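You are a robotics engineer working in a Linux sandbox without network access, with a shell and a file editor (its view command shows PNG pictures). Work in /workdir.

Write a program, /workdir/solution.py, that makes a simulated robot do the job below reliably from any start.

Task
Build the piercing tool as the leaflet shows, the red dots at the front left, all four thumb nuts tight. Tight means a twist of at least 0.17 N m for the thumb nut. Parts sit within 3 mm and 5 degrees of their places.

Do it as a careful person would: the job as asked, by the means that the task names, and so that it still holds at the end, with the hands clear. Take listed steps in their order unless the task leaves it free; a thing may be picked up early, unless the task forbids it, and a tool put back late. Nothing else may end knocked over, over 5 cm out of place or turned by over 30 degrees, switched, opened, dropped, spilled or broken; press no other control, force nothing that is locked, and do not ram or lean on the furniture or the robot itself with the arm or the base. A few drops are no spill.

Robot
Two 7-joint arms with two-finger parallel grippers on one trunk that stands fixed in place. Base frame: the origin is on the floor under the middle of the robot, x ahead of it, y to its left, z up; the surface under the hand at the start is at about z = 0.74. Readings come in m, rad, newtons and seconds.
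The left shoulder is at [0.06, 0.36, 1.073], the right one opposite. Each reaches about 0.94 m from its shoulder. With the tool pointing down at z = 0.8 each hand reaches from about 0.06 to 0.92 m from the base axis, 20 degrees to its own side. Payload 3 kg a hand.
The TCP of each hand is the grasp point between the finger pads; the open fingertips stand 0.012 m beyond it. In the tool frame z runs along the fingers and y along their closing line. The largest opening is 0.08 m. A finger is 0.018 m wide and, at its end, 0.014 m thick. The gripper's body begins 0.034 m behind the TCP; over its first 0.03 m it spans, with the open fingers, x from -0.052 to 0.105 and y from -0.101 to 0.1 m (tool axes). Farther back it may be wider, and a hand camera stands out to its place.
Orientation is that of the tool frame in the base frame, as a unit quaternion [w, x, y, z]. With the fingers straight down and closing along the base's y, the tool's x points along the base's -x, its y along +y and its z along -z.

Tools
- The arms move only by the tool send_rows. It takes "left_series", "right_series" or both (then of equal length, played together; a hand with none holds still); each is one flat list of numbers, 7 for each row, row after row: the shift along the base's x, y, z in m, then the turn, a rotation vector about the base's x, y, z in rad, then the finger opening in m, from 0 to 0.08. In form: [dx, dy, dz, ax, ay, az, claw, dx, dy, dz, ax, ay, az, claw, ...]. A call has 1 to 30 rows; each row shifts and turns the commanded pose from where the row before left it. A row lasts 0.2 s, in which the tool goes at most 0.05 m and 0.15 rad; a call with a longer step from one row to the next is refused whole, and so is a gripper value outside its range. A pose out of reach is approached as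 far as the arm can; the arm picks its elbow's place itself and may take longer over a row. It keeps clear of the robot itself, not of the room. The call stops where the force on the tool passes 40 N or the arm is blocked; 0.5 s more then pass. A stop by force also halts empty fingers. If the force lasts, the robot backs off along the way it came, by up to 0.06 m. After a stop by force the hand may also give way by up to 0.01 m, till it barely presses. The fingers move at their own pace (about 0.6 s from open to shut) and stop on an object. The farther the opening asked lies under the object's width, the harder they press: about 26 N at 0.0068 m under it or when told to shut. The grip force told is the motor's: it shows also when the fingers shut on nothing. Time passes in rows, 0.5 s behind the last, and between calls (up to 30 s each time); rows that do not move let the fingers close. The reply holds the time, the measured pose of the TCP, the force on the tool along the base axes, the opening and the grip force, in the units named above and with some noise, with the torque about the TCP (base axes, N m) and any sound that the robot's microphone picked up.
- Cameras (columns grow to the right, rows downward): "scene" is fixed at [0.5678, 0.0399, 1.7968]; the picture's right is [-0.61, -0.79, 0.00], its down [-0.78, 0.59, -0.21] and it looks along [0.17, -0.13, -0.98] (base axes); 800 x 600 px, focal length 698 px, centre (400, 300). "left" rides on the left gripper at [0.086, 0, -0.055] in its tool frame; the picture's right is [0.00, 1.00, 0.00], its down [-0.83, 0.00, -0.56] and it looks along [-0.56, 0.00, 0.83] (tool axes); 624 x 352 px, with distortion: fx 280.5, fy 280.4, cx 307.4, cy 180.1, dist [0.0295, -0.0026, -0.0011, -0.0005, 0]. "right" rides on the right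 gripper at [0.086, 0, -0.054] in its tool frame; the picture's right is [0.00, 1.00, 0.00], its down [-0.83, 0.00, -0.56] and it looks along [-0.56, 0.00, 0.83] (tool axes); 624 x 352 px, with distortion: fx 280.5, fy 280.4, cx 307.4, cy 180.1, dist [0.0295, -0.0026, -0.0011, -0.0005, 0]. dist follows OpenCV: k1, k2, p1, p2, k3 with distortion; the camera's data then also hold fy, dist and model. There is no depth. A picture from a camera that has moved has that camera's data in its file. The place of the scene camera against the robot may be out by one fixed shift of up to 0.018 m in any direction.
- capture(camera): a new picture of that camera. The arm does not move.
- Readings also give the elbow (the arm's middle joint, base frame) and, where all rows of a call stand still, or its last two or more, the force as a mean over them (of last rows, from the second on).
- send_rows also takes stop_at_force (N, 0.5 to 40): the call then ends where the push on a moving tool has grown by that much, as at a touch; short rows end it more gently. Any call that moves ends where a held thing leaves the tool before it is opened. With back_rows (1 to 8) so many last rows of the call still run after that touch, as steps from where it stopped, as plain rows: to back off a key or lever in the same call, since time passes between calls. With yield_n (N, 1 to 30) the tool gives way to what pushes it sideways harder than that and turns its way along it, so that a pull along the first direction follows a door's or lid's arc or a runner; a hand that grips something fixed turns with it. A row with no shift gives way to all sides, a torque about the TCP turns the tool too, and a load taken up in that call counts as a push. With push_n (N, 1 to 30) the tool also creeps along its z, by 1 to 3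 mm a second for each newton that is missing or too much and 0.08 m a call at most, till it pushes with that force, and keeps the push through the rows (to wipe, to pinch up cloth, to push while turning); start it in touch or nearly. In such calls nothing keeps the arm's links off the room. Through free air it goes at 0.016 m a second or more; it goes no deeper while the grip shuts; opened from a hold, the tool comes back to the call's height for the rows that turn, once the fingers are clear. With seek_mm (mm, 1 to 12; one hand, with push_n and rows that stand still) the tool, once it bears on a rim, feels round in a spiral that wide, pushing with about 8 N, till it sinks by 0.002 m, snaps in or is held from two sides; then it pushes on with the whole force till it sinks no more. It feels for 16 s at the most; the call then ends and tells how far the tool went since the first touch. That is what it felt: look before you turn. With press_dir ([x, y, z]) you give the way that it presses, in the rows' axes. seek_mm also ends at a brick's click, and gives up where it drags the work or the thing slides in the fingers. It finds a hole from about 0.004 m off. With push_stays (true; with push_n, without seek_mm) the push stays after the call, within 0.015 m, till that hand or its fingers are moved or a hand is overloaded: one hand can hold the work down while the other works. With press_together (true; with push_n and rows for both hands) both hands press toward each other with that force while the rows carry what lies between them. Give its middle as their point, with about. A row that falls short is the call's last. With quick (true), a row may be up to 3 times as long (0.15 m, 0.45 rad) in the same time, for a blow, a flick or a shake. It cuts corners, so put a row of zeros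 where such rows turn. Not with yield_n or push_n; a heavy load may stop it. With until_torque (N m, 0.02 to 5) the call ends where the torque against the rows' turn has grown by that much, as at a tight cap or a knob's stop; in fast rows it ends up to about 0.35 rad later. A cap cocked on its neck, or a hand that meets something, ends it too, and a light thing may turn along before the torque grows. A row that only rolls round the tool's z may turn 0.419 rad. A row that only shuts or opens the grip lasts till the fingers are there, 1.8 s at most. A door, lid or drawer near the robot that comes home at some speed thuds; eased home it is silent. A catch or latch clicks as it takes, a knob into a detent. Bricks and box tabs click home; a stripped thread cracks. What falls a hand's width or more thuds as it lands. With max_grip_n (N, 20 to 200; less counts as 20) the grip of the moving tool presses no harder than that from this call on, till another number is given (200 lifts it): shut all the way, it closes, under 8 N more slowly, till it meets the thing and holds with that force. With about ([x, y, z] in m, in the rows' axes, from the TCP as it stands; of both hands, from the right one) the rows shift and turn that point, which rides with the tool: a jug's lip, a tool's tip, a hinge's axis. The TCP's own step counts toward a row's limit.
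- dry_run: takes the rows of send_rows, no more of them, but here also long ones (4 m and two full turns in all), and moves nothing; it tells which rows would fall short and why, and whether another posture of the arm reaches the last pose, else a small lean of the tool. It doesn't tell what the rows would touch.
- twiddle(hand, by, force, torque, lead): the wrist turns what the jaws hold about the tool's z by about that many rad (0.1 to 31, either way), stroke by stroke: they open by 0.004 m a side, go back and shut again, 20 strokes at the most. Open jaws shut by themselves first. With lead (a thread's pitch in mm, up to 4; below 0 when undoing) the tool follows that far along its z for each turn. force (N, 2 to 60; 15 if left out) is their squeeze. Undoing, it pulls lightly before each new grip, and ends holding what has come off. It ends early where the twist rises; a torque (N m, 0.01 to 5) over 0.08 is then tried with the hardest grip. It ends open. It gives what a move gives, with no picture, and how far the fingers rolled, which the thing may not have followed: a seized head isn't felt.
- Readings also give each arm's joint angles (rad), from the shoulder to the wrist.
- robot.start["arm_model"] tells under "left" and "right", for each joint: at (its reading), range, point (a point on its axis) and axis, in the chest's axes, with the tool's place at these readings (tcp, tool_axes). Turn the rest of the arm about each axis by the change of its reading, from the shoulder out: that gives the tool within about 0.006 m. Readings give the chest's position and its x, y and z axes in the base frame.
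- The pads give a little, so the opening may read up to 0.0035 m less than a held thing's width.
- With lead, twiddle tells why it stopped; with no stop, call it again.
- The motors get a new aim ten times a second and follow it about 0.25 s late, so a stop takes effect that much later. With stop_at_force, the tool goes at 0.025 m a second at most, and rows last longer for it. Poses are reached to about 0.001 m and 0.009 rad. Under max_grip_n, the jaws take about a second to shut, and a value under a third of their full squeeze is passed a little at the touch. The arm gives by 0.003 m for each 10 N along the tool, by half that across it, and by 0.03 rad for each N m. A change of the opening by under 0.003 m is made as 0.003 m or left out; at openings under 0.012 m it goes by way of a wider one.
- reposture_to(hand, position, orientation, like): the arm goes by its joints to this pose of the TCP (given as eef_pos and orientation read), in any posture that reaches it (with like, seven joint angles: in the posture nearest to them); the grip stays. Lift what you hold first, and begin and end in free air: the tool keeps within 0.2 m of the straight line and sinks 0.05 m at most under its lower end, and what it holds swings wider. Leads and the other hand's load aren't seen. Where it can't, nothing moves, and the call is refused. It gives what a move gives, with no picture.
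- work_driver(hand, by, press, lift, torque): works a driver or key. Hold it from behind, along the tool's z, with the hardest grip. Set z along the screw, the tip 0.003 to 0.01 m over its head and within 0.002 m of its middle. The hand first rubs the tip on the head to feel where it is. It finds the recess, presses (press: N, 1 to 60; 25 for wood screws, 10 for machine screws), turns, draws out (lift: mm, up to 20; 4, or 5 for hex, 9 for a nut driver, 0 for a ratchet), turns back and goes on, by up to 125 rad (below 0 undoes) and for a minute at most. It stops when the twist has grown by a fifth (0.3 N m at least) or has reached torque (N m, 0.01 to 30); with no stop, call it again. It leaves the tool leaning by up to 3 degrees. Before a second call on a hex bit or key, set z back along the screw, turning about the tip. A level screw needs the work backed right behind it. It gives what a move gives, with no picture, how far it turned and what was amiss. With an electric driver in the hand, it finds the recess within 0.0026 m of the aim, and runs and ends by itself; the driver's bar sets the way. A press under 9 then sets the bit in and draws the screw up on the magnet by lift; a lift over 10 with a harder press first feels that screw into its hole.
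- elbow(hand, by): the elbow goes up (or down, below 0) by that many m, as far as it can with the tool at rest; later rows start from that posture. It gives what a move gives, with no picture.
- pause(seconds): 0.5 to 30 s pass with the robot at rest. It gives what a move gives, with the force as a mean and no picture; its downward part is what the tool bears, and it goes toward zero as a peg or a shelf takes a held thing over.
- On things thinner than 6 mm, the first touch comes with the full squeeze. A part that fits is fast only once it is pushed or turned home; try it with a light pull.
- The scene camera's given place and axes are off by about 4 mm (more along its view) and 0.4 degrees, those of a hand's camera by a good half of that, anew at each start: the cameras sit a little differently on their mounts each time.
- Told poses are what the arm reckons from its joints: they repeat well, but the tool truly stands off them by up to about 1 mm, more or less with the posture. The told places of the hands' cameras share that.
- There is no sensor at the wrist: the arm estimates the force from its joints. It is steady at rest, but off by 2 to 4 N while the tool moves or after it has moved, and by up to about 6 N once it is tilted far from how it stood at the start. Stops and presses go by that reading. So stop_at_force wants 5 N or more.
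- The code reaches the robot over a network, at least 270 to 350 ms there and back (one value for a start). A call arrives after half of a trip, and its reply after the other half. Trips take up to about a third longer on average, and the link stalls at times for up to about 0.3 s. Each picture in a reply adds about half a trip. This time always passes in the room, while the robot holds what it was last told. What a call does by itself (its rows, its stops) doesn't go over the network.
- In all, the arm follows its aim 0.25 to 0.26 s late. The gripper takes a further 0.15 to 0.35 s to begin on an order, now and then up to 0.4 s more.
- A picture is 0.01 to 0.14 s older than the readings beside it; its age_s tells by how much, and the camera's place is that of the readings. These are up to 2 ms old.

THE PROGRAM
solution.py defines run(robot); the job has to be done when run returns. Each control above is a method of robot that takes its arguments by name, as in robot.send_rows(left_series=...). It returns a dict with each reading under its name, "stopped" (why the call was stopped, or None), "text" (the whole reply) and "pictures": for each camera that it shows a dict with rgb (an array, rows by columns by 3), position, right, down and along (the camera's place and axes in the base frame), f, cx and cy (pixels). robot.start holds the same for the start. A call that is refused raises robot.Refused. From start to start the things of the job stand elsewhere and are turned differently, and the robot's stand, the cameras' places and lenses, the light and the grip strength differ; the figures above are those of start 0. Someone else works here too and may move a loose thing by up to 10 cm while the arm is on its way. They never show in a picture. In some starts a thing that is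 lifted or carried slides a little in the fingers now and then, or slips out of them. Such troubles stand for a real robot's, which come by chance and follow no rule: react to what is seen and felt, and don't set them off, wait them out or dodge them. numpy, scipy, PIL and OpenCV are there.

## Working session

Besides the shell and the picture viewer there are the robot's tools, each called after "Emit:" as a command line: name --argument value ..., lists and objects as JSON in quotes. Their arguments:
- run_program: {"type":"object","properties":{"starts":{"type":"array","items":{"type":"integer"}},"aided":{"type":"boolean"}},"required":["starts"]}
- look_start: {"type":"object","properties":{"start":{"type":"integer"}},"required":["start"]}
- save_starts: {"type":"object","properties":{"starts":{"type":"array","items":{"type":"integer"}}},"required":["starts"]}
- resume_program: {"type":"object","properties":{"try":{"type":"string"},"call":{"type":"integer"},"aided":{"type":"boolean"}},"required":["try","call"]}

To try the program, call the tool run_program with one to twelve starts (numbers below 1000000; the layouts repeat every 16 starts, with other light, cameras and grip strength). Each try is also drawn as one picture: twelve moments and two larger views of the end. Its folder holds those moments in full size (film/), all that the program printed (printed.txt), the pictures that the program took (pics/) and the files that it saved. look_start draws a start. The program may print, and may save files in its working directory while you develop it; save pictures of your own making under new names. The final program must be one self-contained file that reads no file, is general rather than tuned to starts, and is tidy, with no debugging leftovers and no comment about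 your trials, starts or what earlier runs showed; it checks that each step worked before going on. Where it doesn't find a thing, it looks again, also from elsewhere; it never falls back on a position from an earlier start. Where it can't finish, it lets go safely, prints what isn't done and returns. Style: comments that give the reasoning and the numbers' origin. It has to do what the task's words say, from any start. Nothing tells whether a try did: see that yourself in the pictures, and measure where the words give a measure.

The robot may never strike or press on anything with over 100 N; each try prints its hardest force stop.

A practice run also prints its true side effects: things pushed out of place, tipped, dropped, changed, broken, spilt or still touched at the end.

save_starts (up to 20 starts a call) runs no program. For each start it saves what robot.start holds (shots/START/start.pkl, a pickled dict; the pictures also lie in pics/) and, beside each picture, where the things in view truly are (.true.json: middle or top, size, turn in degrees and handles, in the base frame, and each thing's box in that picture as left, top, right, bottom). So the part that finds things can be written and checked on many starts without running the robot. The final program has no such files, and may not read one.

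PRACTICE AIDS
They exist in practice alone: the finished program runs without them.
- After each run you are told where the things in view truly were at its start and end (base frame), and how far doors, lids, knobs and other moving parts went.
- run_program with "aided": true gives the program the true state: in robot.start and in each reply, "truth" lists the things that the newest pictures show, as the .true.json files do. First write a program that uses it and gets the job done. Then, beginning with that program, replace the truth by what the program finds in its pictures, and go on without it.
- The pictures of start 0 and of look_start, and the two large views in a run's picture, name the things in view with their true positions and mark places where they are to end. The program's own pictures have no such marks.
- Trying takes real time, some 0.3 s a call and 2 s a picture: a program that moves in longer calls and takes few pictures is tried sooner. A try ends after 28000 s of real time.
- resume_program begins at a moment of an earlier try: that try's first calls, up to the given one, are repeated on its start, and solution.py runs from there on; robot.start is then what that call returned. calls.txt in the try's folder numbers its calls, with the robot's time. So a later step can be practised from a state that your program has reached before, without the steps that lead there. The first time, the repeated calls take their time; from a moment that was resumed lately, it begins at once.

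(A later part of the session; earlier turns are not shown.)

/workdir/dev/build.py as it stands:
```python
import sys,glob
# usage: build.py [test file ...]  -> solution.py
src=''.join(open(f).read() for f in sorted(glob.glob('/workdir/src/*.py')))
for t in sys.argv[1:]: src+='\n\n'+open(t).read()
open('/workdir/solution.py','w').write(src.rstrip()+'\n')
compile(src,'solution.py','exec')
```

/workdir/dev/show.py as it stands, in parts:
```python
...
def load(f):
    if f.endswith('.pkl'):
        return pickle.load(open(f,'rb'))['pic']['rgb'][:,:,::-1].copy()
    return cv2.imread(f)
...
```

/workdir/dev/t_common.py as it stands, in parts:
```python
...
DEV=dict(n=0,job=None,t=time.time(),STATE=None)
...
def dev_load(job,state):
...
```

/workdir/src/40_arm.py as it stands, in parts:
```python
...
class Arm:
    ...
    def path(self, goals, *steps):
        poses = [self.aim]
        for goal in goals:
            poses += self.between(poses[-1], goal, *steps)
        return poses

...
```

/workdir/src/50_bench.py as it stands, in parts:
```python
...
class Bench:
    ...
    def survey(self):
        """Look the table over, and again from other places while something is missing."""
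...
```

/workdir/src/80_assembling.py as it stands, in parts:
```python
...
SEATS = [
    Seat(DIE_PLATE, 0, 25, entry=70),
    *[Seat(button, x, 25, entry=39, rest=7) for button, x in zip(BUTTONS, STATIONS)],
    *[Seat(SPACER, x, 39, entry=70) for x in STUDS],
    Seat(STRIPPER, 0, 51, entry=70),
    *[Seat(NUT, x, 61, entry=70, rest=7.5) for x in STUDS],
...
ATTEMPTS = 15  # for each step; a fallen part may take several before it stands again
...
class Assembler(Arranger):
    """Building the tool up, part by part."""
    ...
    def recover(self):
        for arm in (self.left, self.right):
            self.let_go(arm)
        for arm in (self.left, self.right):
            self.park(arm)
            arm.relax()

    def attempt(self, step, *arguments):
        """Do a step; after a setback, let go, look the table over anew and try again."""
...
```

```bash
cd /workdir && cat src/80_assembling.py; cat dev/t_common.py dev/t_go.py dev/t_stress.py dev/mkstate.py dev/ev.sh
```

```text
# ---------------------------------------------------------------- assembling

class Seat(NamedTuple):
    """Where a part belongs, in the bolster's frame."""
    shape: Shape
    x: float
    z: float
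    entry: float  # the height of its underside when it first meets its stud, pillar or hole
    rest: float = 0  # how far above its seat it stays until it is pressed or screwed home

    @property
    def name(self):
        side = "" if abs(self.x) < STUDS[1] else "left " if self.x < 0 else "right "
        level = "" if self.shape is not NUT else "lower " if self.z < 100 else "upper "
        return level + side + self.shape.name


# The leaflet's order. Each height is the sum of the parts below; the studs end at 70 and 128 and
# the pillars at 112. A button's fit is tight for the last 7 mm; a thread is 7.5 mm long.
SEATS = [
    Seat(DIE_PLATE, 0, 25, entry=70),
    *[Seat(button, x, 25, entry=39, rest=7) for button, x in zip(BUTTONS, STATIONS)],
    *[Seat(SPACER, x, 39, entry=70) for x in STUDS],
    Seat(STRIPPER, 0, 51, entry=70),
    *[Seat(NUT, x, 61, entry=70, rest=7.5) for x in STUDS],
    *[Seat(SPRING, x, 25, entry=112) for x in PILLARS],
    Seat(HOLDER, 0, 86, entry=112),
    *[Seat(punch, x, 56, entry=100) for punch, x in zip(PUNCHES, STATIONS)],
    Seat(BACKING, 0, 100, entry=128),
    *[Seat(NUT, x, 119, entry=128, rest=7.5) for x in STUDS],
]
# The hand's told place is up to 1 mm off, so the tool may seem that far off the table.
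NEARBY = np.array([5, 5, 0.7, 0.004, 0.004, 0.05])
SEATED = np.array([0.7, 0.7, 3, 0.02, 0.02, 0.01])
# Fingers on a lower nut clear the pillar while they close 33 degrees or more off the tool's axis.
STROKE = 110 * DEG
PITCH = 1.25  # M8
TIGHT = 0.18  # N m; the task asks for 0.17
ATTEMPTS = 15  # for each step; a fallen part may take several before it stands again
# A picture that shows next to nothing can upset the arithmetic, which is a setback like any other.
TROUBLES = (Setback, ArithmeticError, LookupError, ValueError, cv2.error)


@functools.cache
def built_up(count):
    """The bolster's shape with so many parts built in."""
    return built_up(count - 1).joined(*SEATS[count - 1][:3]) if count else BOLSTER


class Assembler(Arranger):
    """Building the tool up, part by part."""

    def place_of(self, seat):
        return self.bolster.pose @ flat(seat.x, 0, seat.z)

    def stroke_start(self, arm):
        """The yaw at which the hand begins a stroke on a nut."""
        return heading(self.bolster.pose[:3, 0]) + (arm is self.right) * np.pi + STROKE / 2

    def seating_plan(self, arm, part, start, seat):
        yaw = self.stroke_start(arm) if seat.shape is NUT else None
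        return self.plan(arm, part, start, shifted(self.place_of(seat), UP * seat.rest), yaw)

    def choose(self, seat):
        """An arm, a part for a seat, and the tool poses for taking it and for seating it."""
        for _ in range(10):
            parts = sorted(self.needed(seat.shape), key=lambda part: part.tilt)
            arms = self.arms_for(parts[0])
            if (seat.shape in BUTTONS and parts[0] in self.strays and np.sin(parts[0].tilt) < 0.1
                    and not self.check_ends(parts[0])):
                self.free(parts[0])
                continue
            for arm in arms:
                options = [(plan, part) for part in parts if not part.tumbled
                           and (plan := self.seating_plan(arm, part, part.pose, seat))]
                if options:
                    # What stands nearest to the tool goes first, before that grows taller.
                    (_, taking, seating), part = max(options, key=lambda option: (
                        option[0][0] / 2 - min(self.bolster.gap_to(option[1].skin), 50)))
                    return arm, part, taking, seating
            # No one grip serves at both ends, so the part is put down on the way.
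            self.free(parts[0], suits=lambda spot: any(
                self.seating_plan(arm, parts[0], spot, seat) for arm in arms))
        raise Setback(f"no hand can bring the {seat.name} to its seat")

    def sight_tool(self, view):
        """The tool's pose as one view has it, or None if too little of it shows there."""
        seen = Part(self.bolster.shape, self.bolster.pose)
        others = [part for part in self.parts if part is not self.bolster]
        fit([seen], [view], others, NEARBY, reaches=(5, 3, 2, 1.5))
        if support(seen, [view], others)[0] < 0.45:
            return None
        self.bolster.pose = flat(*seen.pose[:2, 3], TABLE, heading(seen.pose[:3, 0]))
        return seen.pose

    def aim_load(self, arm, seat, tool):
        """Hold the load over its seat and look at both; returns the tool pose that seats it."""
        for aside in (55, 75) if seat.shape is HOLDER else (0, 55):  # it hides all under it
            hover = self.bolster.pose @ flat(seat.x, -aside, seat.entry + 9)
            self.travel(arm, self.tool_for(arm, hover, tool))
            view = arm.look()
            if self.measure_grip(arm, view) > 3.5 and aside:
                raise Setback(f"the {seat.name} has slid too far to be carried over the tool")
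            if (pose := self.sight_tool(view)) is not None:
                return self.tool_for(arm, pose @ flat(seat.x, 0, seat.z), tool)
        raise Setback("the tool is not where it was")

    @staticmethod
    def probe(arm, over, offsets, depth, force):
        """Push the load straight down at offsets along and across the pads. Returns the first
        shift at which it sinks by the depth, or None."""
        for shift in np.dot(offsets, [np.cross(over[:3, 1], UP), over[:3, 1]]):
            arm.rise(over[2, 3] - arm.aim[2, 3])
            arm.settle(shifted(over, shift), within=0.6)
            arm.move(shifted(over, shift - (depth + 6) * UP), step=2, stop_at_force=force)
            if over[2, 3] - arm.pose[2, 3] > depth:
                return shift
        return None

    def draw_upright(self, arm, over):
        """A punch that leant in its stand leans between the pads too, by too little to be seen.
        Its tip, which has 1.5 mm of play or more, feels for the hole, whose wall then rights it."""
        shift = self.probe(arm, over, [(3, 0), (-3, 0), (6, 0), (-6, 0)], depth=9, force=6)
        if shift is not None:
            inside = shifted(over, -15 * UP)
            arm.move(shifted(inside, -3 * unit(shift)), step=1, stop_at_force=10)
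            arm.move(inside, step=1)

    def start_button(self, arm, over):
        """Rubbing a button over the rim could swivel it in the fingers, so it is only pushed.
        Its chamfer finds the hole from 1.1 mm off, and once it is 2.5 mm deep it stays there."""
        offsets = 1.3 * np.array([(0, 0), (1, 0), (-1, 0), (0, 1), (0, -1), (2, 0), (-2, 0)])
        if self.probe(arm, over, offsets, depth=5.5, force=12) is None:
            return False
        arm.rise(-5, step=1, stop_at_force=10)
        return True

    def lower(self, arm, seat, tool):
        """Lower the load until it rests; True if that is as deep as it should be."""
        def height():
            return arm.pose[2, 3] - tool[2, 3] - seat.rest

        over = shifted(tool, UP * (seat.entry - seat.z + 3))
        arm.move(shifted(over, UP * 4), step=12)
        if seat.shape in BUTTONS:
            return self.start_button(arm, over)
        arm.settle(over, within=0.6)
        # A thread catches higher or lower, by its turn. A punch can only stick 5 mm up or more.
        slack = 3.3 if seat.shape in (NUT, *PUNCHES) else 2
        for _ in range(2):
            arm.move(shifted(tool, UP * (seat.rest - 3)), step=2, stop_at_force=6)
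            if height() < 1.2:
                break
            if seat.shape in PUNCHES and arm.pose[2, 3] > over[2, 3] - 12:
                self.draw_upright(arm, over)
                continue
            arm.seek()
            tool = shifted(tool, (arm.pose - tool)[:3, 3] * (1, 1, 0))
            if height() < slack:
                break
        return height() < slack

    def shows_on(self, seat, highest, views):
        """Whether a part shows on its seat or up to so high above it, to the task's 3 mm."""
        others = [Part(built_up(SEATS.index(seat)), self.bolster.pose)]
        for height in np.unique([0, highest / 2, highest]):
            place = shifted(self.place_of(seat), UP * height)
            trial = Part(seat.shape, place)
            fit([trial], views, others, SEATED)
            edges, paint = support(trial, views, others)
            # An empty seat bears out up to 0.4 of the part's edges, but not its colour as well.
            if edges > 0.3 and edges + paint / 2 > 0.6 and abs(trial.pose - place)[:3, 3].max() < 3:
                return True
        return False

    def confirm(self, arm, seat, height):
        """Look for a part on its seat from where the hand is, and if need be from other sides."""
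        top = carry(self.place_of(seat), UP * (height + seat.shape.height))
        across = grip_axes_over(top, heading(self.bolster.pose[:3, 1]), 0)
        views = itertools.chain([arm.look()], self.close_views(arm, top, across, 15, (50, -50)))
        return any(self.shows_on(seat, height, [view]) for view in views)

    def deliver(self, seat):
        """Bring a part onto its seat, let go and see that it sits there; returns the part."""
        self.clear([self.bolster], [part for part in self.movable()
                                    if self.bolster.gap_to(part.skin) < 2])  # fallen onto it
        if seat.shape is HOLDER:
            self.clear([self.bolster], self.loose(NUT))  # it would bar the hand's way to these
        arm, part, taking, tool = self.choose(seat)
        self.take(arm, part, taking)
        for _ in range(3):
            tool = self.aim_load(arm, seat, tool)
            if self.lower(arm, seat, tool) and arm.loaded:
                break
            arm.move(shifted(tool, UP * (seat.entry - seat.z + 7)), step=3, stop_at_force=15)
        else:
            raise Setback(f"the {seat.name} does not go onto its seat")
        if seat.shape is NUT:
            arm.rise(-1)  # a push of 2 N starts the thread
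            arm.ratchet(STROKE, NUT.width + 7)
        part.pose = shifted(self.place_of(seat), UP * seat.rest)
        self.release(arm)
        if not self.confirm(arm, seat, seat.rest):
            self.note_lost(part)
            raise Setback(f"the {seat.name} does not show on its seat")
        return part

    def seated_already(self, seat):
        """The part that has got onto a seat in spite of a setback, or None."""
        def shows_elsewhere(part):
            return (part in self.parts and norm(part.pose[:3, 3] - place) > 12
                    and support(part, self.overview, self.parts)[0])

        place = self.place_of(seat)[:3, 3]
        if not (self.shows_on(seat, seat.rest, self.overview)
                and self.confirm(self.nearest_arm(place), seat, seat.rest)):
            return None
        return min((part for part in self.parts + self.missing if part.shape is seat.shape),
                   key=shows_elsewhere)

    def install(self, seat):
        count = SEATS.index(seat)
        if self.bolster.shape is built_up(count):
            part = self.seated_already(seat) or self.deliver(seat)
            (self.parts if part in self.parts else self.missing).remove(part)
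            self.bolster.shape = built_up(count + 1)
        if seat.shape in BUTTONS:
            self.press_home(seat)
        if seat.shape is NUT:
            self.tighten(seat)

    def note_empty(self, seat):
        """Take back that a seat has got its part, so that the part is searched for."""
        self.bolster.shape = built_up(SEATS.index(seat))
        self.parts.append(Part(seat.shape, self.place_of(seat)))
        self.note_lost(self.parts[-1])

    def nearest_arm(self, point):
        return min((self.left, self.right), key=lambda arm: norm(arm.aim[:3, 3] - point))

    def press_home(self, seat):
        """Press a button in with the shut fingertips; the grip alone slides at under 20 N."""
        top = carry(self.place_of(seat), UP * seat.shape.height)
        arm = self.nearest_arm(top)
        # Palm and camera come below the pillars' tops; at 30 degrees both pass beside them.
        tool = grip_axes_over(top, self.stroke_start(arm) - STROKE / 2 + 30 * DEG, 0)
        for _ in range(2):
            self.travel(arm, shifted(tool, UP * 15), opening=0)
            arm.settle(shifted(tool, UP * 9), within=0.6)
            # The arm bends outward as it presses, which would jam the button: it gives way by
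            # 0.4 mm for each newton that pushes it aside.
            for _ in range(22):
                stopped = arm.move(shifted(arm.aim, 0.4 * arm.force * (1, 1, 0) - 2 * UP))
                height = arm.pose[2, 3] - tool[2, 3]
                if stopped or arm.force[2] > 30 or (height < 0.8 and arm.force[2] > 22):
                    break
            pressed = stopped or arm.force[2] > 15
            arm.move(frame(arm.pose[:3, 3], tool[:3, :3]), shifted(tool, UP * 20), step=5)
            if pressed and abs(height) < 1.3:
                return
        if height < -4:
            self.note_empty(seat)
        if not pressed or abs(height) > 2.3:
            raise Setback(f"the {seat.name} stands {height:.1f} mm off its seat")

    def tighten(self, seat):
        """Run a nut down in strokes. Its last ones slip, which gives all the twist that the
        fingers have (some 0.2 N m), and the wrist then has to feel the twist asked for."""
        point = carry(self.place_of(seat), UP * 8.3)  # the palm stays 3 mm above the pillars
        arm = self.nearest_arm(point)
        tool = grip_axes_over(point, self.stroke_start(arm), 0)
        self.travel(arm, shifted(tool, UP * 25), opening=NUT.width + SLACK)
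        if arm.move(shifted(tool, UP * 6), step=4, stop_at_force=10):
            raise Setback(f"the fingers met something on the way to the {seat.name}")
        sink = 2 * PITCH * STROKE / (2 * np.pi)  # in a pair of strokes
        for height in np.arange(seat.rest - 2 * sink, -8 * sink, -sink):
            arm.move(shifted(tool, UP * max(height, 0.5)))
            if arm.ratchet(STROKE, NUT.width + 7):
                raise Setback(f"the hand was stopped at the {seat.name}")
            if height < -sink and arm.feels_twist(TIGHT):
                arm.move(shifted(tool, UP * 0.5))
                arm.ratchet(STROKE, NUT.width + 7)
                arm.rise(25)
                if self.confirm(arm, seat, 0):
                    return
                if not self.confirm(arm, seat, seat.rest):
                    self.note_empty(seat)
                raise Setback(f"the {seat.name} does not show down on its seat")
        raise Setback(f"the {seat.name} does not get tight")

    def recover(self):
        for arm in (self.left, self.right):
            self.let_go(arm)
        for arm in (self.left, self.right):
            self.park(arm)
            arm.relax()

    def attempt(self, step, *arguments):
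        """Do a step; after a setback, let go, look the table over anew and try again."""
        for again in range(ATTEMPTS):
            try:
                if again:
                    self.recover()
                if again or not self.parts:
                    self.survey()
                return step(*arguments)
            except TROUBLES as trouble:
                print(f"setback: {trouble}")
        raise Setback(f"{ATTEMPTS} attempts have failed")

    def withdraw(self):
        """End with empty hands, well clear of the work."""
        for _ in range(3):
            try:
                return self.recover()
            except TROUBLES as trouble:
                print(f"while drawing back: {trouble}")


def run(robot):
    job, to_do = Assembler(robot), list(SEATS)
    try:
        job.attempt(job.bring_bolster)
        job.attempt(job.bring_stand)
        while to_do:
            job.attempt(job.install, to_do[0])
            print(f"in place: {to_do.pop(0).name}")
    except Setback as setback:
        print(f"giving up: {setback}")
    finally:
        print("not done: " + ", ".join(seat.name for seat in to_do) if to_do else "all is built")
        job.withdraw()
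import pickle, time
np.set_printoptions(precision=2,suppress=True,linewidth=200)
DEV=dict(n=0,job=None,t=time.time(),STATE=None)
SH={s.name:s for s in [BOLSTER,DIE_PLATE,STRIPPER,HOLDER,BACKING,*BUTTONS,*PUNCHES,SPACER,NUT,SPRING,STAND]}
def dev_built(job):
    n=len(job.bolster.shape.solids)-len(BOLSTER.solids); k=0
    while n>0: n-=len(SEATS[k].shape.solids); k+=1
    return k
def dev_shape(k): return built_up(k)
def dev_state(job):
    ix=job.parts.index
    return pickle.dumps(dict(parts=[(p.name,p.pose) for p in job.parts],missing=[(p.name,p.pose) for p in job.missing],built=dev_built(job),site=job.site,drawn=job.stand_drawn,
        strays=[i for i,p in enumerate(job.parts+job.missing) if p in job.strays],first=[(p.name,p.pose) for p in job.first_places],
        arms=[(a.mount.error,ix(a.load) if a.load else None,a.grip,a.opening,a.origin) for a in (job.left,job.right)]))
def dev_load(job,state):
    d=pickle.loads(state)
    job.parts,job.missing=([Part(SH[n],T) for n,T in d[k]] for k in ('parts','missing'))
    job.bolster=[p for p in job.parts+job.missing if p.shape is BOLSTER][0]; job.bolster.shape=dev_shape(d['built'])
    job.site,job.stand_drawn=d['site'],d['drawn']
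    job.strays={(job.parts+job.missing)[i] for i in d.get('strays',[])}; job.first_places=[Part(SH[n],T) for n,T in d.get('first',[])]
    if job.site is not None: job.reserved=[Part(BOLSTER,job.site)]
    for a,(m,l,g,o,*lv) in zip((job.left,job.right),d['arms']):
        a.origin=lv[0] if lv and np.shape(lv[0])==(4,4) else np.eye(4); a.start_joints=[0.152,0.031,0.108,2.224,-0.005,0.887,0.262] if a is job.left else [0.248,-0.145,0.094,2.197,0.016,1.091,0.333]; a.mount.error=m; a.load=None if l is None else job.parts[l]; a.grip=g; a.opening=o
    return d['built']
def dev_install():
    f=open('trace.txt','w')
    def log(*a): print(*a,file=f,flush=True)
    DEV['log']=log
    init=Assembler.__init__
    def init2(self,robot): init(self,robot); DEV['job']=self
    Assembler.__init__=init2
    call=Link.call
    def call2(self,control,**a):
        if DEV['n']>DEV.get('max',2200): raise SystemExit('call limit')
        r=call(self,control,**a); DEV['n']+=1; DEV['last']=r; R=self.readings
        side='left' if ('left_series' in a or a.get('hand')=='left' or a.get('camera')=='left') else 'right'
        opts={k:v for k,v in a.items() if not k.endswith('series') and k not in('camera','hand')}
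        rows=np.reshape(a.get(side+'_series',np.zeros(7)),(-1,7))
        extra={k:v for k,v in r.items() if k not in ('text','pictures','taken','time_s','truth') and not k.startswith(('stop','left_','right_','chest','left joints','right joints'))}
        log(DEV['n'],R['time_s'],control,side[0],len(rows),rows[:,:3].sum(0)*1000,round(rows[-1,6]*1000,1),opts or '','->',np.array(R[side+'_eef_pos'])*1000,'F',R[side+'_wrist_force'],'w',round(R[side+'_gripper_width']*1000,1),R[side+'_grip_force'],'J',np.round(R[side+'_joint angles'],1),(r.get('stopped') or '')[:110],extra or '')
        s=r.get('stopped') or ''
        if s and not any(k in s for k in('as much as was asked','it sank','torque asked','held thing left')): print('STOP',DEV['n'],s[:110])
        return r
    Link.call=call2
    look=Arm.look
    def look2(self):
        v=look(self); r=DEV['last']; v.n=DEV['n']
        pickle.dump(dict(n=DEV['n'],side=self.side,pic=r['pictures'][self.side],truth=r.get('truth'),tool=self.pose,width=self.width,state=dev_state(DEV['job'])),open('look_%04d.pkl'%DEV['n'],'wb'))
        return v
    Arm.look=look2
    def wrap(name):
        fn=getattr(Assembler,name)
        def w(self,*a,**k):
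            log('#',name,[getattr(x,'name',None) or getattr(x,'side','') for x in a],'real',round(time.time()-DEV['t']))
            if name in('install','bring_bolster','bring_stand','tighten','press_home'): open('state_%04d.pkl'%DEV['n'],'wb').write(dev_state(self))
            g=a[0].grip if name=='measure_grip' else None
            r=fn(self,*a,**k)
            if name=='measure_grip': log('#   grip change',a[0].grip[:3,3]-g[:3,3],turn_vector(a[0].grip[:3,:3]@g[:3,:3].T)/DEG)
            if name=='shows_on': log('#   seen',r)
            if name=='choose': log('#   chose',r[0].side,r[1].middle,'tilt',round(norm(r[0].posture(r[2])[0])/DEG))
            return r
        setattr(Assembler,name,w)
    for n in 'survey take put_down measure_grip sight_tool shows_on choose install press_home tighten let_go bring_bolster bring_stand bring_plate pull_pillar free set_up rake drag check_ends'.split(): wrap(n)
    sup=support
    def sup2(part,views,others=()):
        r=sup(part,views,others)
        if len(views)==1: log('#   support',part.name,np.round(r,2),part.pose[:3,3])
        return r
    globals()['support']=sup2
    import builtins,traceback,sys
    def pr(*a,**k):
        e=sys.exc_info()[1]
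        if a and str(a[0]).startswith('setback'):
            a=(DEV['n'],*a)
            if e is not None and not isinstance(e,Setback): traceback.print_exc(file=sys.stdout)
        if not (a and str(a[0]).startswith('in place')): builtins.print(*a,**k)
    globals()['print']=pr
    sinit=Setback.__init__
    def s2(self,*a): sinit(self,*a); log('# SETBACK',*a)
    Setback.__init__=s2
dev_install()
def run(robot):
    job=Assembler(robot); k=dev_load(job,STATE); job.recover(); job.survey(); job.attempt(job.install, SEATS[k]); job.recover(); print('done',SEATS[k].name)
DEV['max']=700
ATTEMPTS=5; DEV['max']=1900
def stress():
    S=dict(t=None,n=0,rng=None,last=None)
    take=Assembler.take
    def take2(self,arm,part,tool):
        if S['rng'] is None: S['rng']=np.random.default_rng(int(abs(part.middle.sum())*1000)+SEED)
        S['t']=None; take(self,arm,part,tool); r=S['rng']
        if S['n']<6 and S['last'] is not part and r.random()<(PR if part.shape.round else PP):
            S['t']=arm.link.readings['time_s']+r.uniform(0.3,4.3); S['last']=part
    Assembler.take=take2
    send=Arm.send
    def send2(self,rows,**o):
        if S['t'] and self.load and not o:
            k=max(0,int((S['t']-self.link.readings['time_s']-0.6)/0.2))
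            if k<len(rows):
                S['t']=None; S['n']+=1; self.opening=self.width+8
                rows=[[*r[:6],r[6] if i<k else self.opening/1000] for i,r in enumerate(rows[:k+3])]
                send(self,rows); self.aim=self.pose; DEV['log']('# DROP',self.load.name); print('DROP',self.load.name,DEV['n'],end=' ')
                raise Setback('dev')
        elif o: S['t']=None
        return send(self,rows,**o)
    Arm.send=send2
    Assembler.tighten=lambda self,seat: None
    import builtins
    def pr(*a,**k):
        if not str(a[0]).startswith(('in place','setback: dev')) or 'upper right' in a[0]: builtins.print(*a,**k)
    globals()['print']=pr
SEED=0; PR=0.13; PP=0.35
stress()
import sys,pickle,glob
d=f'/workdir/runs/{sys.argv[1]}/'
import os
n=int(sys.argv[2])
st=pickle.load(open(d+'look_%04d.pkl'%n,'rb'))['state'] if os.path.exists(d+'look_%04d.pkl'%n) and len(sys.argv)<4 else open(d+'state_%04d.pkl'%n,'rb').read()
s=pickle.loads(st)
if not s.get('first'):
    s['first']=pickle.loads(open(sorted(glob.glob(d+'state_0*.pkl'))[0],'rb').read())['parts']
open('/workdir/dev/t_state.py','w').write('STATE='+repr(pickle.dumps(s))+'\n')
L=open(d+'calls.txt').read().strip().split('\n'); print('calls',len(L),L[-1],'built',s['built'],'missing',[m[0] for m in s['missing']])
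#!/bin/bash
# events of a run
awk '/^[0-9]/{n=$1} /^# (free|rake|drag|set_up|SETBACK|install|move_fallen|check_ends|DROP|put_down|take|  upturned)/{print n,$0}' /workdir/runs/$1/trace.txt | sed "s/ real [0-9]*//; s/[][',#]//g" | awk -v lo=${2:-0} -v hi=${3:-99999} '$1>=lo && $1<=hi' | cut -c1-130
```

```bash
cd /workdir && cat dev/tr.py dev/tru.py dev/z1.py; python3 dev/tr.py 060_start122 932 948 | cut -c1-200; python3 dev/mkstate.py 060_start122 947; python3 dev/build.py dev/t_common.py dev/t_state.py dev/t_go.py
```

```text
import sys,re
# tr.py RUN lo hi : trace lines between calls
run,lo,hi=sys.argv[1],int(sys.argv[2]),int(sys.argv[3]); n=0
for l in open(f'/workdir/runs/{run}/trace.txt'):
    m=re.match(r'(\d+) ',l)
    if m: n=int(m.group(1))
    if lo<=n<=hi:
        l=re.sub(r'\s+',' ',l).replace('send_rows ','').replace('[ ','[').replace(' ]',']').replace("'stop_at_force'",'saf')
        if len(sys.argv)<5: l=re.sub(r' J \[[^]]*\]','',l)
        if 'capture' in l: l=' '.join(l.split()[:4])
        print(l[:230])
# tru.py RUN pattern lo hi : true place of things in the looks
import sys,glob,pickle,numpy as np
run,pat,lo,hi=sys.argv[1],sys.argv[2],int(sys.argv[3]),int(sys.argv[4]); last=None
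for f in sorted(glob.glob(f'/workdir/runs/{run}/look_*.pkl')):
    n=int(f[-8:-4])
    if lo<=n<=hi:
        t=pickle.load(open(f,'rb'))['truth']
        s=[(x['name'],np.round(np.array(x['centre'])*1000).astype(int).tolist(),x.get('yaw'),x.get('tilt')) for x in t or [] if any(p in x['name'] for p in pat.split(','))]
        if s and s!=last: print(n,s); last=s
# z1.py RUN name n... : zoomed crops round the true place of a thing
exec(open('/workdir/dev/lib.py').read())
SZ=int(os.environ.get("SZ",300))
def zoom(v,name,r=22,sc=6,gamma=0.5):
    out=[]
    for x in v.d['truth']:
        if x['name']==name:
            c=np.array(x['centre'])*1000; uv=v.project(c[None])[0]; d=norm(c-v.pose[:3,3]); k=r*280/d
            M=np.array([[-k/(SZ/2),0,uv[0]+k],[0,-k/(SZ/2),uv[1]+k]])
            im=cv2.warpAffine(v.d['pic']['rgb'][...,::-1].copy(),M,(SZ,SZ),flags=cv2.INTER_CUBIC|cv2.WARP_INVERSE_MAP)
            im=(255*(im/255)**gamma).astype(np.uint8)
            cv2.putText(im,'%d t%s'%(v.n,x['tilt']),(3,18),0,0.6,(0,255,255),2); out.append(im)
    return out
if __name__=='__main__':
    ims=[]
    for a in sys.argv[1:]:
        if '_start' in a: run=a
        elif not a.isdigit(): name=a
        else: ims+=zoom(load_look(f'/workdir/runs/{run}/look_%04d.pkl'%int(a)),name,r=float(os.environ.get('R',22)))
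    sheet(ims,W=1800)
932 1895.5 r 1 [0. 0. 0.] 54.0 -> [719.5 -490.3 784.2] F [-0.3, -0.5, 2.0] w 53.9 0.0 
933 1898.2 r 9 [1.66 -0.53 -30.] 54.0 {saf: 10} -> [720.8 -491.5 754.1] F [-0.2, -0.8, 1.8] w 53.9 0.0 
934 1899.2 r 1 [0.47 0.99 0.4] 54.0 -> [721.8 -490.4 754.2] F [0.5, -1.1, 0.6] w 53.9 0.1 
935 1901.2 r 1 [0. 0. 0.] 0.0 -> [721.9 -490.1 754.4] F [-0.1, -0.6, 1.0] w 43.9 34.3 
936 1902.6 r 3 [0. 0. 15.] 0.0 -> [721. -490.3 769.] F [-0.4, -1.1, -3.9] w 43.9 34.0 
937 1904.6 r 5 [0. 0. 115.9] 0.0 -> [721.1 -490.8 885.2] F [1.7, -0.1, -3.7] w 43.9 34.5 
938 1906.7 r 18 [-83.18 441.39 0.] 0.0 -> [693.5 -341.9 885.8] F [1.5, -1.9, 1.1] w 0.0 0.0 stopped in row 7 (right hand): the held thing left the tool; the commanded pose is now the measured one 
# SETBACK what was held has slipped out 
# let_go ['left'] real 1582 
939 1908.1 l 1 [0. 0. 0.] 49.1 -> [399.4 448.2 1048.7] F [-1.2, -0.1, 1.6] w 49.1 0.0 
940 1909.2 l 1 [0. 0. 0.] 49.1 -> [399.4 448.2 1048.7] F [-1.3, 0.0, 1.5] w 49.1 0.0 
# let_go ['right'] real 1584 
941 1910.4 r 1 [0. 0. 0.] 10.0 -> [693.5 -341.7 885.8] F [1.2, -0.7, 0.8] w 10.0 0.0 
942 1911.6 r 2 [0. 0. 14.2] 10.0 -> [693.3 -341.9 899.9] F [-0.3, -1.0, -0.2] w 10.0 0.0 
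943 1913.6 reposture_to l 1 [0. 0. 0.] 0.0 {'like': [0.173, 0.049, 0.086, 2.004, -0.005, 1.089, 0.262], 'position': [0.3994, 0.4482, 1.0488], 'orientation': [0.0, 0.002, 1.0, -0.002]} -> [399.5 447.9 
944 1919.1 r 23 [-293.5 -108.3 150.] 10.0 -> [399.4 -450.8 1050.6] F [1.8, -1.2, 0.9] w 10.0 0.0 
945 1924.6 reposture_to r 1 [0. 0. 0.] 0.0 {'like': [0.164, -0.154, 0.086, 2.292, 0.016, 1.002, 0.243], 'position': [0.3994, -0.4508, 1.0506], 'orientation': [0.002, 0.0, 1.0, -0.002]} -> [399.6 -450.
# survey [] real 1590 
946 1927.8 r 11 [231.87 409.12 -114.7] 80.0 -> [631.4 -41.2 936.6] F [-0.2, -0.6, 0.7] w 79.5 0.1 
947 1927.8 capture r
948 1930.6 r 8 [98.55 61.56 -20.] 80.0 -> [729.3 19.8 916.4] F [0.4, -0.6, 0.4] w 79.5 0.0 
calls 2201 2201 4665.8 s capture built 11 missing ['punch holder']
```

```bash
cd /workdir && cat > dev/mkstates.py <<'E'
# mkstates.py RUN N RUN N ... : several states, chosen by the robot's time
import sys,pickle,glob,os
out={}
for run,n in zip(sys.argv[1::2],sys.argv[2::2]):
    d=f'/workdir/runs/{run}/'; n=int(n)
    st=open(d+'state_%04d.pkl'%n,'rb').read() if os.path.exists(d+'state_%04d.pkl'%n) else pickle.load(open(d+'look_%04d.pkl'%n,'rb'))['state']
    s=pickle.loads(st)
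    if not s.get('first'):
        s['first']=pickle.loads(open(sorted(glob.glob(d+'state_0*.pkl'))[0],'rb').read())['parts']
    t=[float(l.split()[1]) for l in open(d+'trace.txt') if l.startswith('%d '%n)][0]
    call=[l.split()[0] for l in open(d+'calls.txt') if l.split() and l.split()[0].isdigit() and abs(float(l.split()[1])-t)<0.35]
    out[t]=pickle.dumps(s); print(run,n,'t',t,'call',call,'built',s['built'],'missing',[m[0] for m in s['missing']])
open('/workdir/dev/t_state.py','w').write('STATES='+repr(out)+'\n')
E
cat > dev/t_go.py <<'E'
def run(robot):
    STATE=STATES[min(STATES,key=lambda t:abs(t-robot.start['time_s']))]
    job=Assembler(robot); k=dev_load(job,STATE); job.recover(); job.survey(); job.attempt(job.install, SEATS[k]); job.recover(); print('done',SEATS[k].name)
DEV['max']=600; ATTEMPTS=4
E
python3 dev/mkstates.py 060_start122 947 060_start127 742 044_start77 660; python3 dev/build.py dev/t_common.py dev/t_state.py dev/t_go.py
```

```text
060_start122 947 t 1927.8 call ['946', '947'] built 11 missing ['punch holder']
060_start127 742 t 1605.5 call ['741', '742'] built 15 missing ['backing plate']Traceback (most recent call last):
  File "/workdir/dev/mkstates.py", line 6, in <module>
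    st=open(d+'state_%04d.pkl'%n,'rb').read() if os.path.exists(d+'state_%04d.pkl'%n) else pickle.load(open(d+'look_%04d.pkl'%n,'rb'))['state']
                                                                                                       ~~~~^^^^^^^^^^^^^^^^^^^^^^^^^^
FileNotFoundError: [Errno 2] No such file or directory: '/workdir/runs/044_start77/look_0660.pkl'
```

```bash
cd /workdir && ls runs/044_start77/look_06[5-9]* | head -5; python3 dev/mkstates.py 060_start122 947 060_start127 742 044_start77 $(ls runs/044_start77/look_066* | head -1 | sed 's/.*look_0//; s/.pkl//'); python3 dev/build.py dev/t_common.py dev/t_state.py dev/t_go.py
```

```text
runs/044_start77/look_0654.pkl
runs/044_start77/look_0663.pkl
runs/044_start77/look_0665.pkl
runs/044_start77/look_0667.pkl
runs/044_start77/look_0669.pkl
060_start122 947 t 1927.8 call ['946', '947'] built 11 missing ['punch holder']
060_start127 742 t 1605.5 call ['741', '742'] built 15 missing ['backing plate']
044_start77 663 t 1340.9 call ['662'] built 11 missing ['punch holder']
```

Emit:
resume_program --try "060_start127" --call 742 --aided true

```text
start 127: the program ran to its end; ended at 1974 s after 181 calls; force stops 0; side effects: none; picture: runs/061_start127/film.png
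truly, at the start (base frame, m): bolster middle [0.806, -0.112, 0.796], turned -115.0 degrees; die plate middle [0.891, -0.319, 0.747], turned -121.0 degrees; small die button middle [0.768, 0.17, 0.751], turned -76.0 degrees; small punch middle [0.865, 0.146, 0.773], turned -116.0 degrees; medium die button middle [0.759, 0.055, 0.751], turned -88.0 degrees; medium punch middle [0.843, 0.101, 0.773], turned -116.0 degrees; large die button middle [0.767, 0.105, 0.751], turned -99.0 degrees; large punch middle [0.887, 0.191, 0.773], turned -116.0 degrees; spacer middle [0.681, 0.054, 0.746], turned -81.0 degrees; spacer middle [0.684, 0.143, 0.746], turned -107.0 degrees; stripper plate middle [0.742, -0.355, 0.745], turned -91.0 degrees; die spring middle [0.601, 0.141, 0.77], turned -108.0 degrees; die spring middle [0.674, 0.205, 0.77], turned -101.0 degrees; punch holder middle [0.871, -0.491, 0.761], turned 12.0 degrees; backing plate middle [0.617, -0.34, 0.75], turned -91.0 degrees; thumb nut middle [0.596, -0.07, 0.747], turned -84.0 degrees
truly, at the end (base frame, m): bolster middle [0.681, -0.049, 0.796], turned -85.0 degrees; die plate middle [0.681, -0.049, 0.772], turned -85.0 degrees; small punch middle [0.678, -0.023, 0.823], turned -26.0 degrees; medium punch middle [0.681, -0.047, 0.823], turned 0.0 degrees; large punch middle [0.683, -0.074, 0.823], turned -46.0 degrees; spacer middle [0.676, 0.003, 0.785], turned -101.0 degrees; spacer middle [0.686, -0.101, 0.785], turned 3.0 degrees; stripper plate middle [0.681, -0.049, 0.796], turned -85.0 degrees; die spring middle [0.69, -0.146, 0.795], turned 112.0 degrees; die spring middle [0.672, 0.048, 0.795], turned -110.0 degrees; punch holder middle [0.681, -0.049, 0.847], turned -85.0 degrees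; backing plate middle [0.681, -0.049, 0.85], turned -85.0 degrees; thumb nut middle [0.686, -0.101, 0.808], turned 18.0 degrees; thumb nut middle [0.676, 0.003, 0.808], turned 61.0 degrees; thumb nut middle [0.59, -0.141, 0.747], turned -95.0 degrees; thumb nut middle [0.61, -0.218, 0.747], turned -90.0 degrees
done backing plate
```

Emit:
resume_program --try "060_start122" --call 947 --aided true

```text
start 122: the program ran to its end; ended at 2253 s after 162 calls; force stops 0; side effects: none; picture: runs/062_start122/film.png
truly, at the start (base frame, m): bolster middle [0.77, -0.12, 0.796], turned -105.0 degrees; die plate middle [0.923, -0.286, 0.747], turned -101.0 degrees; small die button middle [0.673, 0.108, 0.751], turned -85.0 degrees; small punch middle [0.885, 0.131, 0.773], turned -57.0 degrees; medium die button middle [0.784, 0.11, 0.751], turned -120.0 degrees; medium punch middle [0.913, 0.09, 0.773], turned -57.0 degrees; large die button middle [0.718, 0.164, 0.751], turned -85.0 degrees; large punch middle [0.858, 0.173, 0.773], turned -57.0 degrees; spacer middle [0.717, 0.072, 0.746], turned -83.0 degrees; spacer middle [0.667, 0.01, 0.746], turned -77.0 degrees; stripper plate middle [0.785, -0.385, 0.745], turned -84.0 degrees; die spring middle [0.589, 0.144, 0.77], turned -123.0 degrees; die spring middle [0.662, 0.176, 0.77], turned -89.0 degrees; punch holder middle [0.701, -0.51, 0.761], turned 3.0 degrees; backing plate middle [0.634, -0.342, 0.75], turned -89.0 degrees; thumb nut middle [0.628, -0.032, 0.747], turned -89.0 degrees
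truly, at the end (base frame, m): bolster middle [0.694, -0.048, 0.796], turned -89.0 degrees; die plate middle [0.694, -0.048, 0.772], turned -89.0 degrees; small punch middle [0.85, 0.142, 0.773], turned -57.0 degrees; medium punch middle [0.878, 0.099, 0.773], turned -57.0 degrees; large punch middle [0.824, 0.184, 0.773], turned -58.0 degrees; spacer middle [0.695, -0.099, 0.785], turned 127.0 degrees; spacer middle [0.693, 0.004, 0.785], turned -88.0 degrees; stripper plate middle [0.693, -0.048, 0.796], turned -89.0 degrees; die spring middle [0.69, 0.052, 0.795], turned -124.0 degrees; die spring middle [0.695, -0.145, 0.795], turned 112.0 degrees; punch holder middle [0.694, -0.047, 0.847], turned -89.0 degrees; backing plate middle [0.634, -0.342, 0.75], turned -89.0 degrees; thumb nut middle [0.6, -0.029, 0.747], turned -89.0 degrees; thumb nut middle [0.693, 0.004, 0.808], turned -3.0 degrees; thumb nut middle [0.695, -0.1, 0.808], turned -39.0 degrees; thumb nut middle [0.73, -0.282, 0.747], turned -67.0 degrees
done punch holder
```

Emit:
resume_program --try "044_start77" --call 662 --aided true

```text
start 77: the program ran to its end; ended at 1915 s after 269 calls; force stops 1, the hardest at 57 N; side effects: none; picture: runs/063_start77/film.png
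truly, at the start (base frame, m): bolster middle [0.819, -0.12, 0.796], turned -98.0 degrees; die plate middle [0.904, -0.352, 0.747], turned -60.0 degrees; small die button middle [0.668, 0.15, 0.751], turned -86.0 degrees; small punch middle [0.876, 0.114, 0.773], turned -107.0 degrees; medium die button middle [0.653, 0.038, 0.751], turned -123.0 degrees; medium punch middle [0.861, 0.067, 0.773], turned -107.0 degrees; large die button middle [0.719, 0.003, 0.751], turned -101.0 degrees; large punch middle [0.891, 0.162, 0.773], turned -107.0 degrees; spacer middle [0.769, 0.059, 0.746], turned -68.0 degrees; spacer middle [0.755, 0.109, 0.746], turned -81.0 degrees; stripper plate middle [0.764, -0.365, 0.745], turned -57.0 degrees; die spring middle [0.68, 0.214, 0.77], turned -66.0 degrees; die spring middle [0.761, 0.23, 0.77], turned -99.0 degrees; punch holder middle [0.676, -0.474, 0.761], turned 2.0 degrees; backing plate middle [0.615, -0.343, 0.75], turned -91.0 degrees; thumb nut middle [0.694, -0.038, 0.747], turned -81.0 degrees
truly, at the end (base frame, m): bolster middle [0.706, -0.028, 0.796], turned -90.0 degrees; die plate middle [0.706, -0.028, 0.772], turned -90.0 degrees; small punch middle [0.876, 0.114, 0.773], turned -107.0 degrees; medium punch middle [0.861, 0.067, 0.773], turned -107.0 degrees; large die button middle [0.706, -0.054, 0.776], turned -90.0 degrees; large punch middle [0.891, 0.162, 0.773], turned -107.0 degrees; spacer middle [0.706, -0.08, 0.785], turned -59.0 degrees; stripper plate middle [0.706, -0.028, 0.796], turned -90.0 degrees; die spring middle [0.707, 0.071, 0.795], turned -77.0 degrees; die spring middle [0.707, -0.126, 0.795], turned 103.0 degrees; punch holder middle [0.706, -0.028, 0.847], turned -90.0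 degrees; backing plate middle [0.615, -0.343, 0.75], turned -91.0 degrees; thumb nut middle [0.707, -0.08, 0.808], turned -13.0 degrees; thumb nut middle [0.706, 0.024, 0.808], turned -161.0 degrees; thumb nut middle [0.712, -0.191, 0.747], turned -48.0 degrees; thumb nut middle [0.631, -0.209, 0.747], turned -108.0 degrees
STOP 68 stopped in row 1 (right hand): the force on the tool passed its limit at 57 N (the readings are from after the
68 setback: the fingers shut to 26 mm on the punch holder
done punch holder
```

```bash
cd /workdir && for r in 061_start127 062_start122 063_start77; do echo == $r; bash dev/ev.sh $r; done; python3 dev/tr.py 063_start77 56 72 | cut -c1-220; python3 dev/tru.py 063_start77 holder 0 300
```

```text
== 061_start127
59  install backing plate
59  free backing plate
59  set_up backing plate 
61  take right backing plate 
69  put_down right  
82  free backing plate
82  set_up backing plate 
84  take right backing plate 
93  put_down right  
154  take right backing plate 
== 062_start122
53  install punch holder
53  free punch holder
53  set_up punch holder 
55  take right punch holder 
63  put_down right  
76  free punch holder
76  set_up punch holder 
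135  take right punch holder 
== 063_start77
56  install punch holder
56  free punch holder
56  set_up punch holder 
58  take right punch holder 
68  SETBACK the fingers shut to 26 mm on the punch holder
124  install punch holder
124  free punch holder
124  set_up punch holder 
126  take right punch holder 
134  put_down right  
147  free punch holder
147  set_up punch holder 
205  free punch holder
205  take right thumb nut 
213  put_down right  
224  free punch holder
224  rake punch holder
225  drag right punch holder  
242  take right punch holder 
56 1425.3 capture l
# install ['punch holder'] real 1364 
# shows_on ['punch holder', '', ''] real 1364 
# seen False 
# choose ['punch holder'] real 1364 
# free ['punch holder'] real 1364 
# set_up ['punch holder', ''] real 1364 
57 1425.3 dry_run r 5 [207.1 418.4 -236.98] 80.0 -> [398.6 -447.7 1050.1] F [-0.1, 0.8, 0.5] w 79.9 0.0 {'every row is in reach': ''} 
58 1425.3 dry_run r 8 [171. 429.62 -237.] 80.0 -> [398.6 -447.7 1050.1] F [-0.1, 0.8, 0.5] w 79.9 0.0 {'every row is in reach': ''} 
# take ['right', 'punch holder', ''] real 1376 
59 1462.8 l 27 [-411.09 314.85 93.21] 80.0 -> [400.4 450.2 1050.1] F [-0.7, -0.8, -1.9] w 79.9 0.0 
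60 1466.5 r 13 [207.1 418.4 -227.] 80.0 -> [605.8 -29.4 822.] F [-0.5, 1.1, -0.5] w 79.9 0.1 
61 1467.7 r 1 [1.3 -2.2 -8.98] 80.0 {saf: 15} -> [607. -31.1 813.2] F [2.1, 2.4, -1.2] w 79.9 0.0 
62 1467.7 capture r
# support punch holder [0.56 0.98] [612.09 -31.25 765.86] 
# support punch holder [0.23 0.94] [612.48 -30.62 765.86] 
# support punch holder [0.24 0.91] [613.36 -31.56 765.86] 
# support punch holder [0.08 0.64] [612.28 -35.16 765.86] 
# support punch holder [0.13 0.63] [613.93 -30.91 765.86] 
# support punch holder [0.09 0.34] [613.32 -34. 765.86] 
# support punch holder [0.13 0.42] [614.27 -31.16 765.86] 
# support punch holder [0.44 0.98] [611.99 -21.36 765.86] 
# support punch holder [0.17 0.92] [612.17 -26.23 765.86] 
# support punch holder [0.28 0.88] [613.01 -25.34 765.86] 
# support punch holder [0.07 0.58] [611.85 -23.81 765.86] 
# support punch holder [0.12 0.63] [612.54 -20.86 765.86] 
# support punch holder [0.06 0.41] [612.66 -23.9 765.86] 
# support punch holder [0.14 0.45] [611.69 -22.71 765.86] 
# support punch holder [0.54 0.98] [612.18 -34.03 765.86] 
# support punch holder [0.14 0.88] [613.02 -43.18 765.86] 
# support punch holder [0.15 0.92] [612.76 -40.27 765.86] 
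# support punch holder [0.09 0.54] [614.24 -40.33 765.86] 
# support punch holder [0.12 0.69] [612.65 -36.76 765.86] 
# support punch holder [0.1 0.37] [612.03 -43.95 765.86] 
# support punch holder [0.14 0.54] [613.82 -40.95 765.86] 
# support punch holder [0.46 0.98] [611.97 -20.71 765.86] 
# support punch holder [0.12 0.74] [613.15 -15.35 765.86] 
# support punch holder [0.2 0.86] [613.2 -18.09 765.86] 
# support punch holder [0.07 0.59] [613.09 -15.7 765.86] 
# support punch holder [0.11 0.62] [613.38 -16.39 765.86] 
# support punch holder [0.1 0.38] [611.74 -18.92 765.86] 
# support punch holder [0.1 0.41] [613.15 -15.97 765.86] 
# support punch holder [0.43 0.97] [612.3 -46.16 765.86] 
# support punch holder [0.13 0.85] [612.97 -49.23 765.86] 
# support punch holder [0.14 0.89] [613.23 -47.43 765.86] 
# support punch holder [0.08 0.61] [612.76 -51.4 765.86] 
# support punch holder [0.16 0.67] [613.35 -44.98 765.86] 
# support punch holder [0.1 0.37] [613.26 -48.33 765.86] 
# support punch holder [0.08 0.56] [612.83 -46.32 765.86] 
# support punch holder [0.56 0.98] [612.08 -31.27 765.86] 
# support punch holder [0.56 0.98] [612.09 -31.32 765.86] 
# support punch holder [0.56 0.98] [612.09 -31.27 765.86] 
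# support punch holder [0.09 0.73] [613.97 -27.86 765.86] 
# support punch holder [0.13 0.63] [614.16 -30.23 765.86] 
# support punch holder [0.09 0.37] [611.63 -34.46 765.86] 
# support punch holder [0.15 0.5] [614.34 -29.75 765.86] 
# support punch holder [0.42 0.98] [611.99 -21.66 765.86] 
# support punch holder [0.43 0.98] [611.98 -21.64 765.86] 
# support punch holder [0.56 0.98] [612.08 -31.22 765.86] 
# support punch holder [0.1 0.73] [609.51 -27.67 765.86] 
# support punch holder [0.12 0.65] [612.21 -21.39 765.86] 
# support punch holder [0.11 0.5] [610.18 -31.37 765.86] 
# support punch holder [0.13 0.49] [613.88 -27.49 765.86] 
# support punch holder [0.55 0.98] [612.15 -33.46 765.86] 
# support punch holder [0.53 0.98] [612.19 -34.09 765.86] 
# support punch holder [0.44 0.97] [612.26 -38.8 765.86] 
# support punch holder [0.08 0.58] [613.88 -40.33 765.86] 
# support punch holder [0.16 0.71] [611.95 -32.68 765.86] 
# support punch holder [0.1 0.38] [611.56 -45.27 765.86] 
# support punch holder [0.12 0.58] [614.44 -43.43 765.86] 
# support punch holder [0.46 0.98] [611.98 -20.94 765.86] 
# support punch holder [0.45 0.98] [611.97 -20.94 765.86] 
# support punch holder [0.34 0.98] [612.25 -17.87 765.86] 
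# support punch holder [0.07 0.59] [612.09 -13.91 765.86] 
# support punch holder [0.11 0.63] [614.2 -19.58 765.86] 
# support punch holder [0.09 0.38] [611.65 -18.9 765.86] 
# support punch holder [0.09 0.43] [614.2 -20.9 765.86] 
# support punch holder [0.41 0.97] [612.27 -43.98 765.86] 
# support punch holder [0.42 0.97] [612.26 -43.84 765.86] 
# support punch holder [0.41 0.97] [612.27 -43.98 765.86] 
# support punch holder [0.07 0.59] [612.75 -47.51 765.86] 
# support punch holder [0.13 0.76] [613.72 -41.77 765.86] 
# support punch holder [0.07 0.34] [613.45 -47.15 765.86] 
# support punch holder [0.16 0.65] [615.17 -50.77 765.86] 
63 1471.0 r 1 [0. 0. 0.] 47.7 -> [607. -31.2 813.3] F [1.9, 2.4, -1.2] w 48.0 0.2 
64 1474.6 r 14 [-1.26 0.25 -50.] 47.7 {saf: 10} -> [605.7 -31.2 764.4] F [-0.2, -0.4, 1.2] w 48.0 0.0 
65 1475.6 r 1 [0.15 -0.15 -1.38] 47.7 -> [605.7 -31.2 764.3] F [-0.7, -1.1, 5.4] w 47.8 0.0 
66 1476.7 r 1 [0.15 -0.15 -1.28] 47.7 -> [605.7 -31.2 764.2] F [-0.8, -1.9, 7.7] w 47.8 0.1 
67 1477.7 r 1 [0.15 -0.15 -1.18] 47.7 -> [605.7 -31.4 764.2] F [-1.3, -1.0, 9.8] w 47.5 0.1 
68 1479.0 r 1 [0. 0. 0.] 0.0 -> [604.6 -31.3 760.4] F [0.2, 1.6, -0.6] w 25.9 1.1 stopped in row 1 (right hand): the force on the tool passed its limit at 57 N (the readings are from after the 
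# SETBACK the fingers shut to 26 mm on the punch holder 
# let_go ['left'] real 1388 
69 1480.1 l 1 [0. 0. 0.] 80.0 -> [400.7 450. 1050.2] F [0.6, 0.4, -1.5] w 79.9 0.2 
70 1481.1 l 1 [0. 0. 0.] 80.0 -> [400.7 450. 1050.2] F [0.5, 0.4, -1.5] w 79.9 0.2 
# let_go ['right'] real 1389 
71 1482.4 r 1 [0. 0. 0.] 36.2 -> [605.6 -31. 762.3] F [2.8, 2.3, 3.1] w 35.5 0.1 
72 1486.8 r 18 [0. 0. 139.6] 36.2 -> [604.7 -30.8 900.9] F [0.1, 0.6, -1.2] w 36.0 0.1 
9 [('punch holder', [595, -31, 754], -89.0, 124)]
78 [('punch holder', [597, -31, 762], -89.0, 90)]
138 [('punch holder', [558, -20, 773], -89.0, 90)]
145 [('punch holder', [558, -20, 762], -89.0, 90)]
158 [('punch holder', [609, -20, 761], -89.0, 0)]
242 [('punch holder', [593, 77, 761], -88.0, 0)]
253 [('punch holder', [652, -29, 882], -90.0, 0)]
262 [('punch holder', [706, -28, 847], -90.0, 0)]
```

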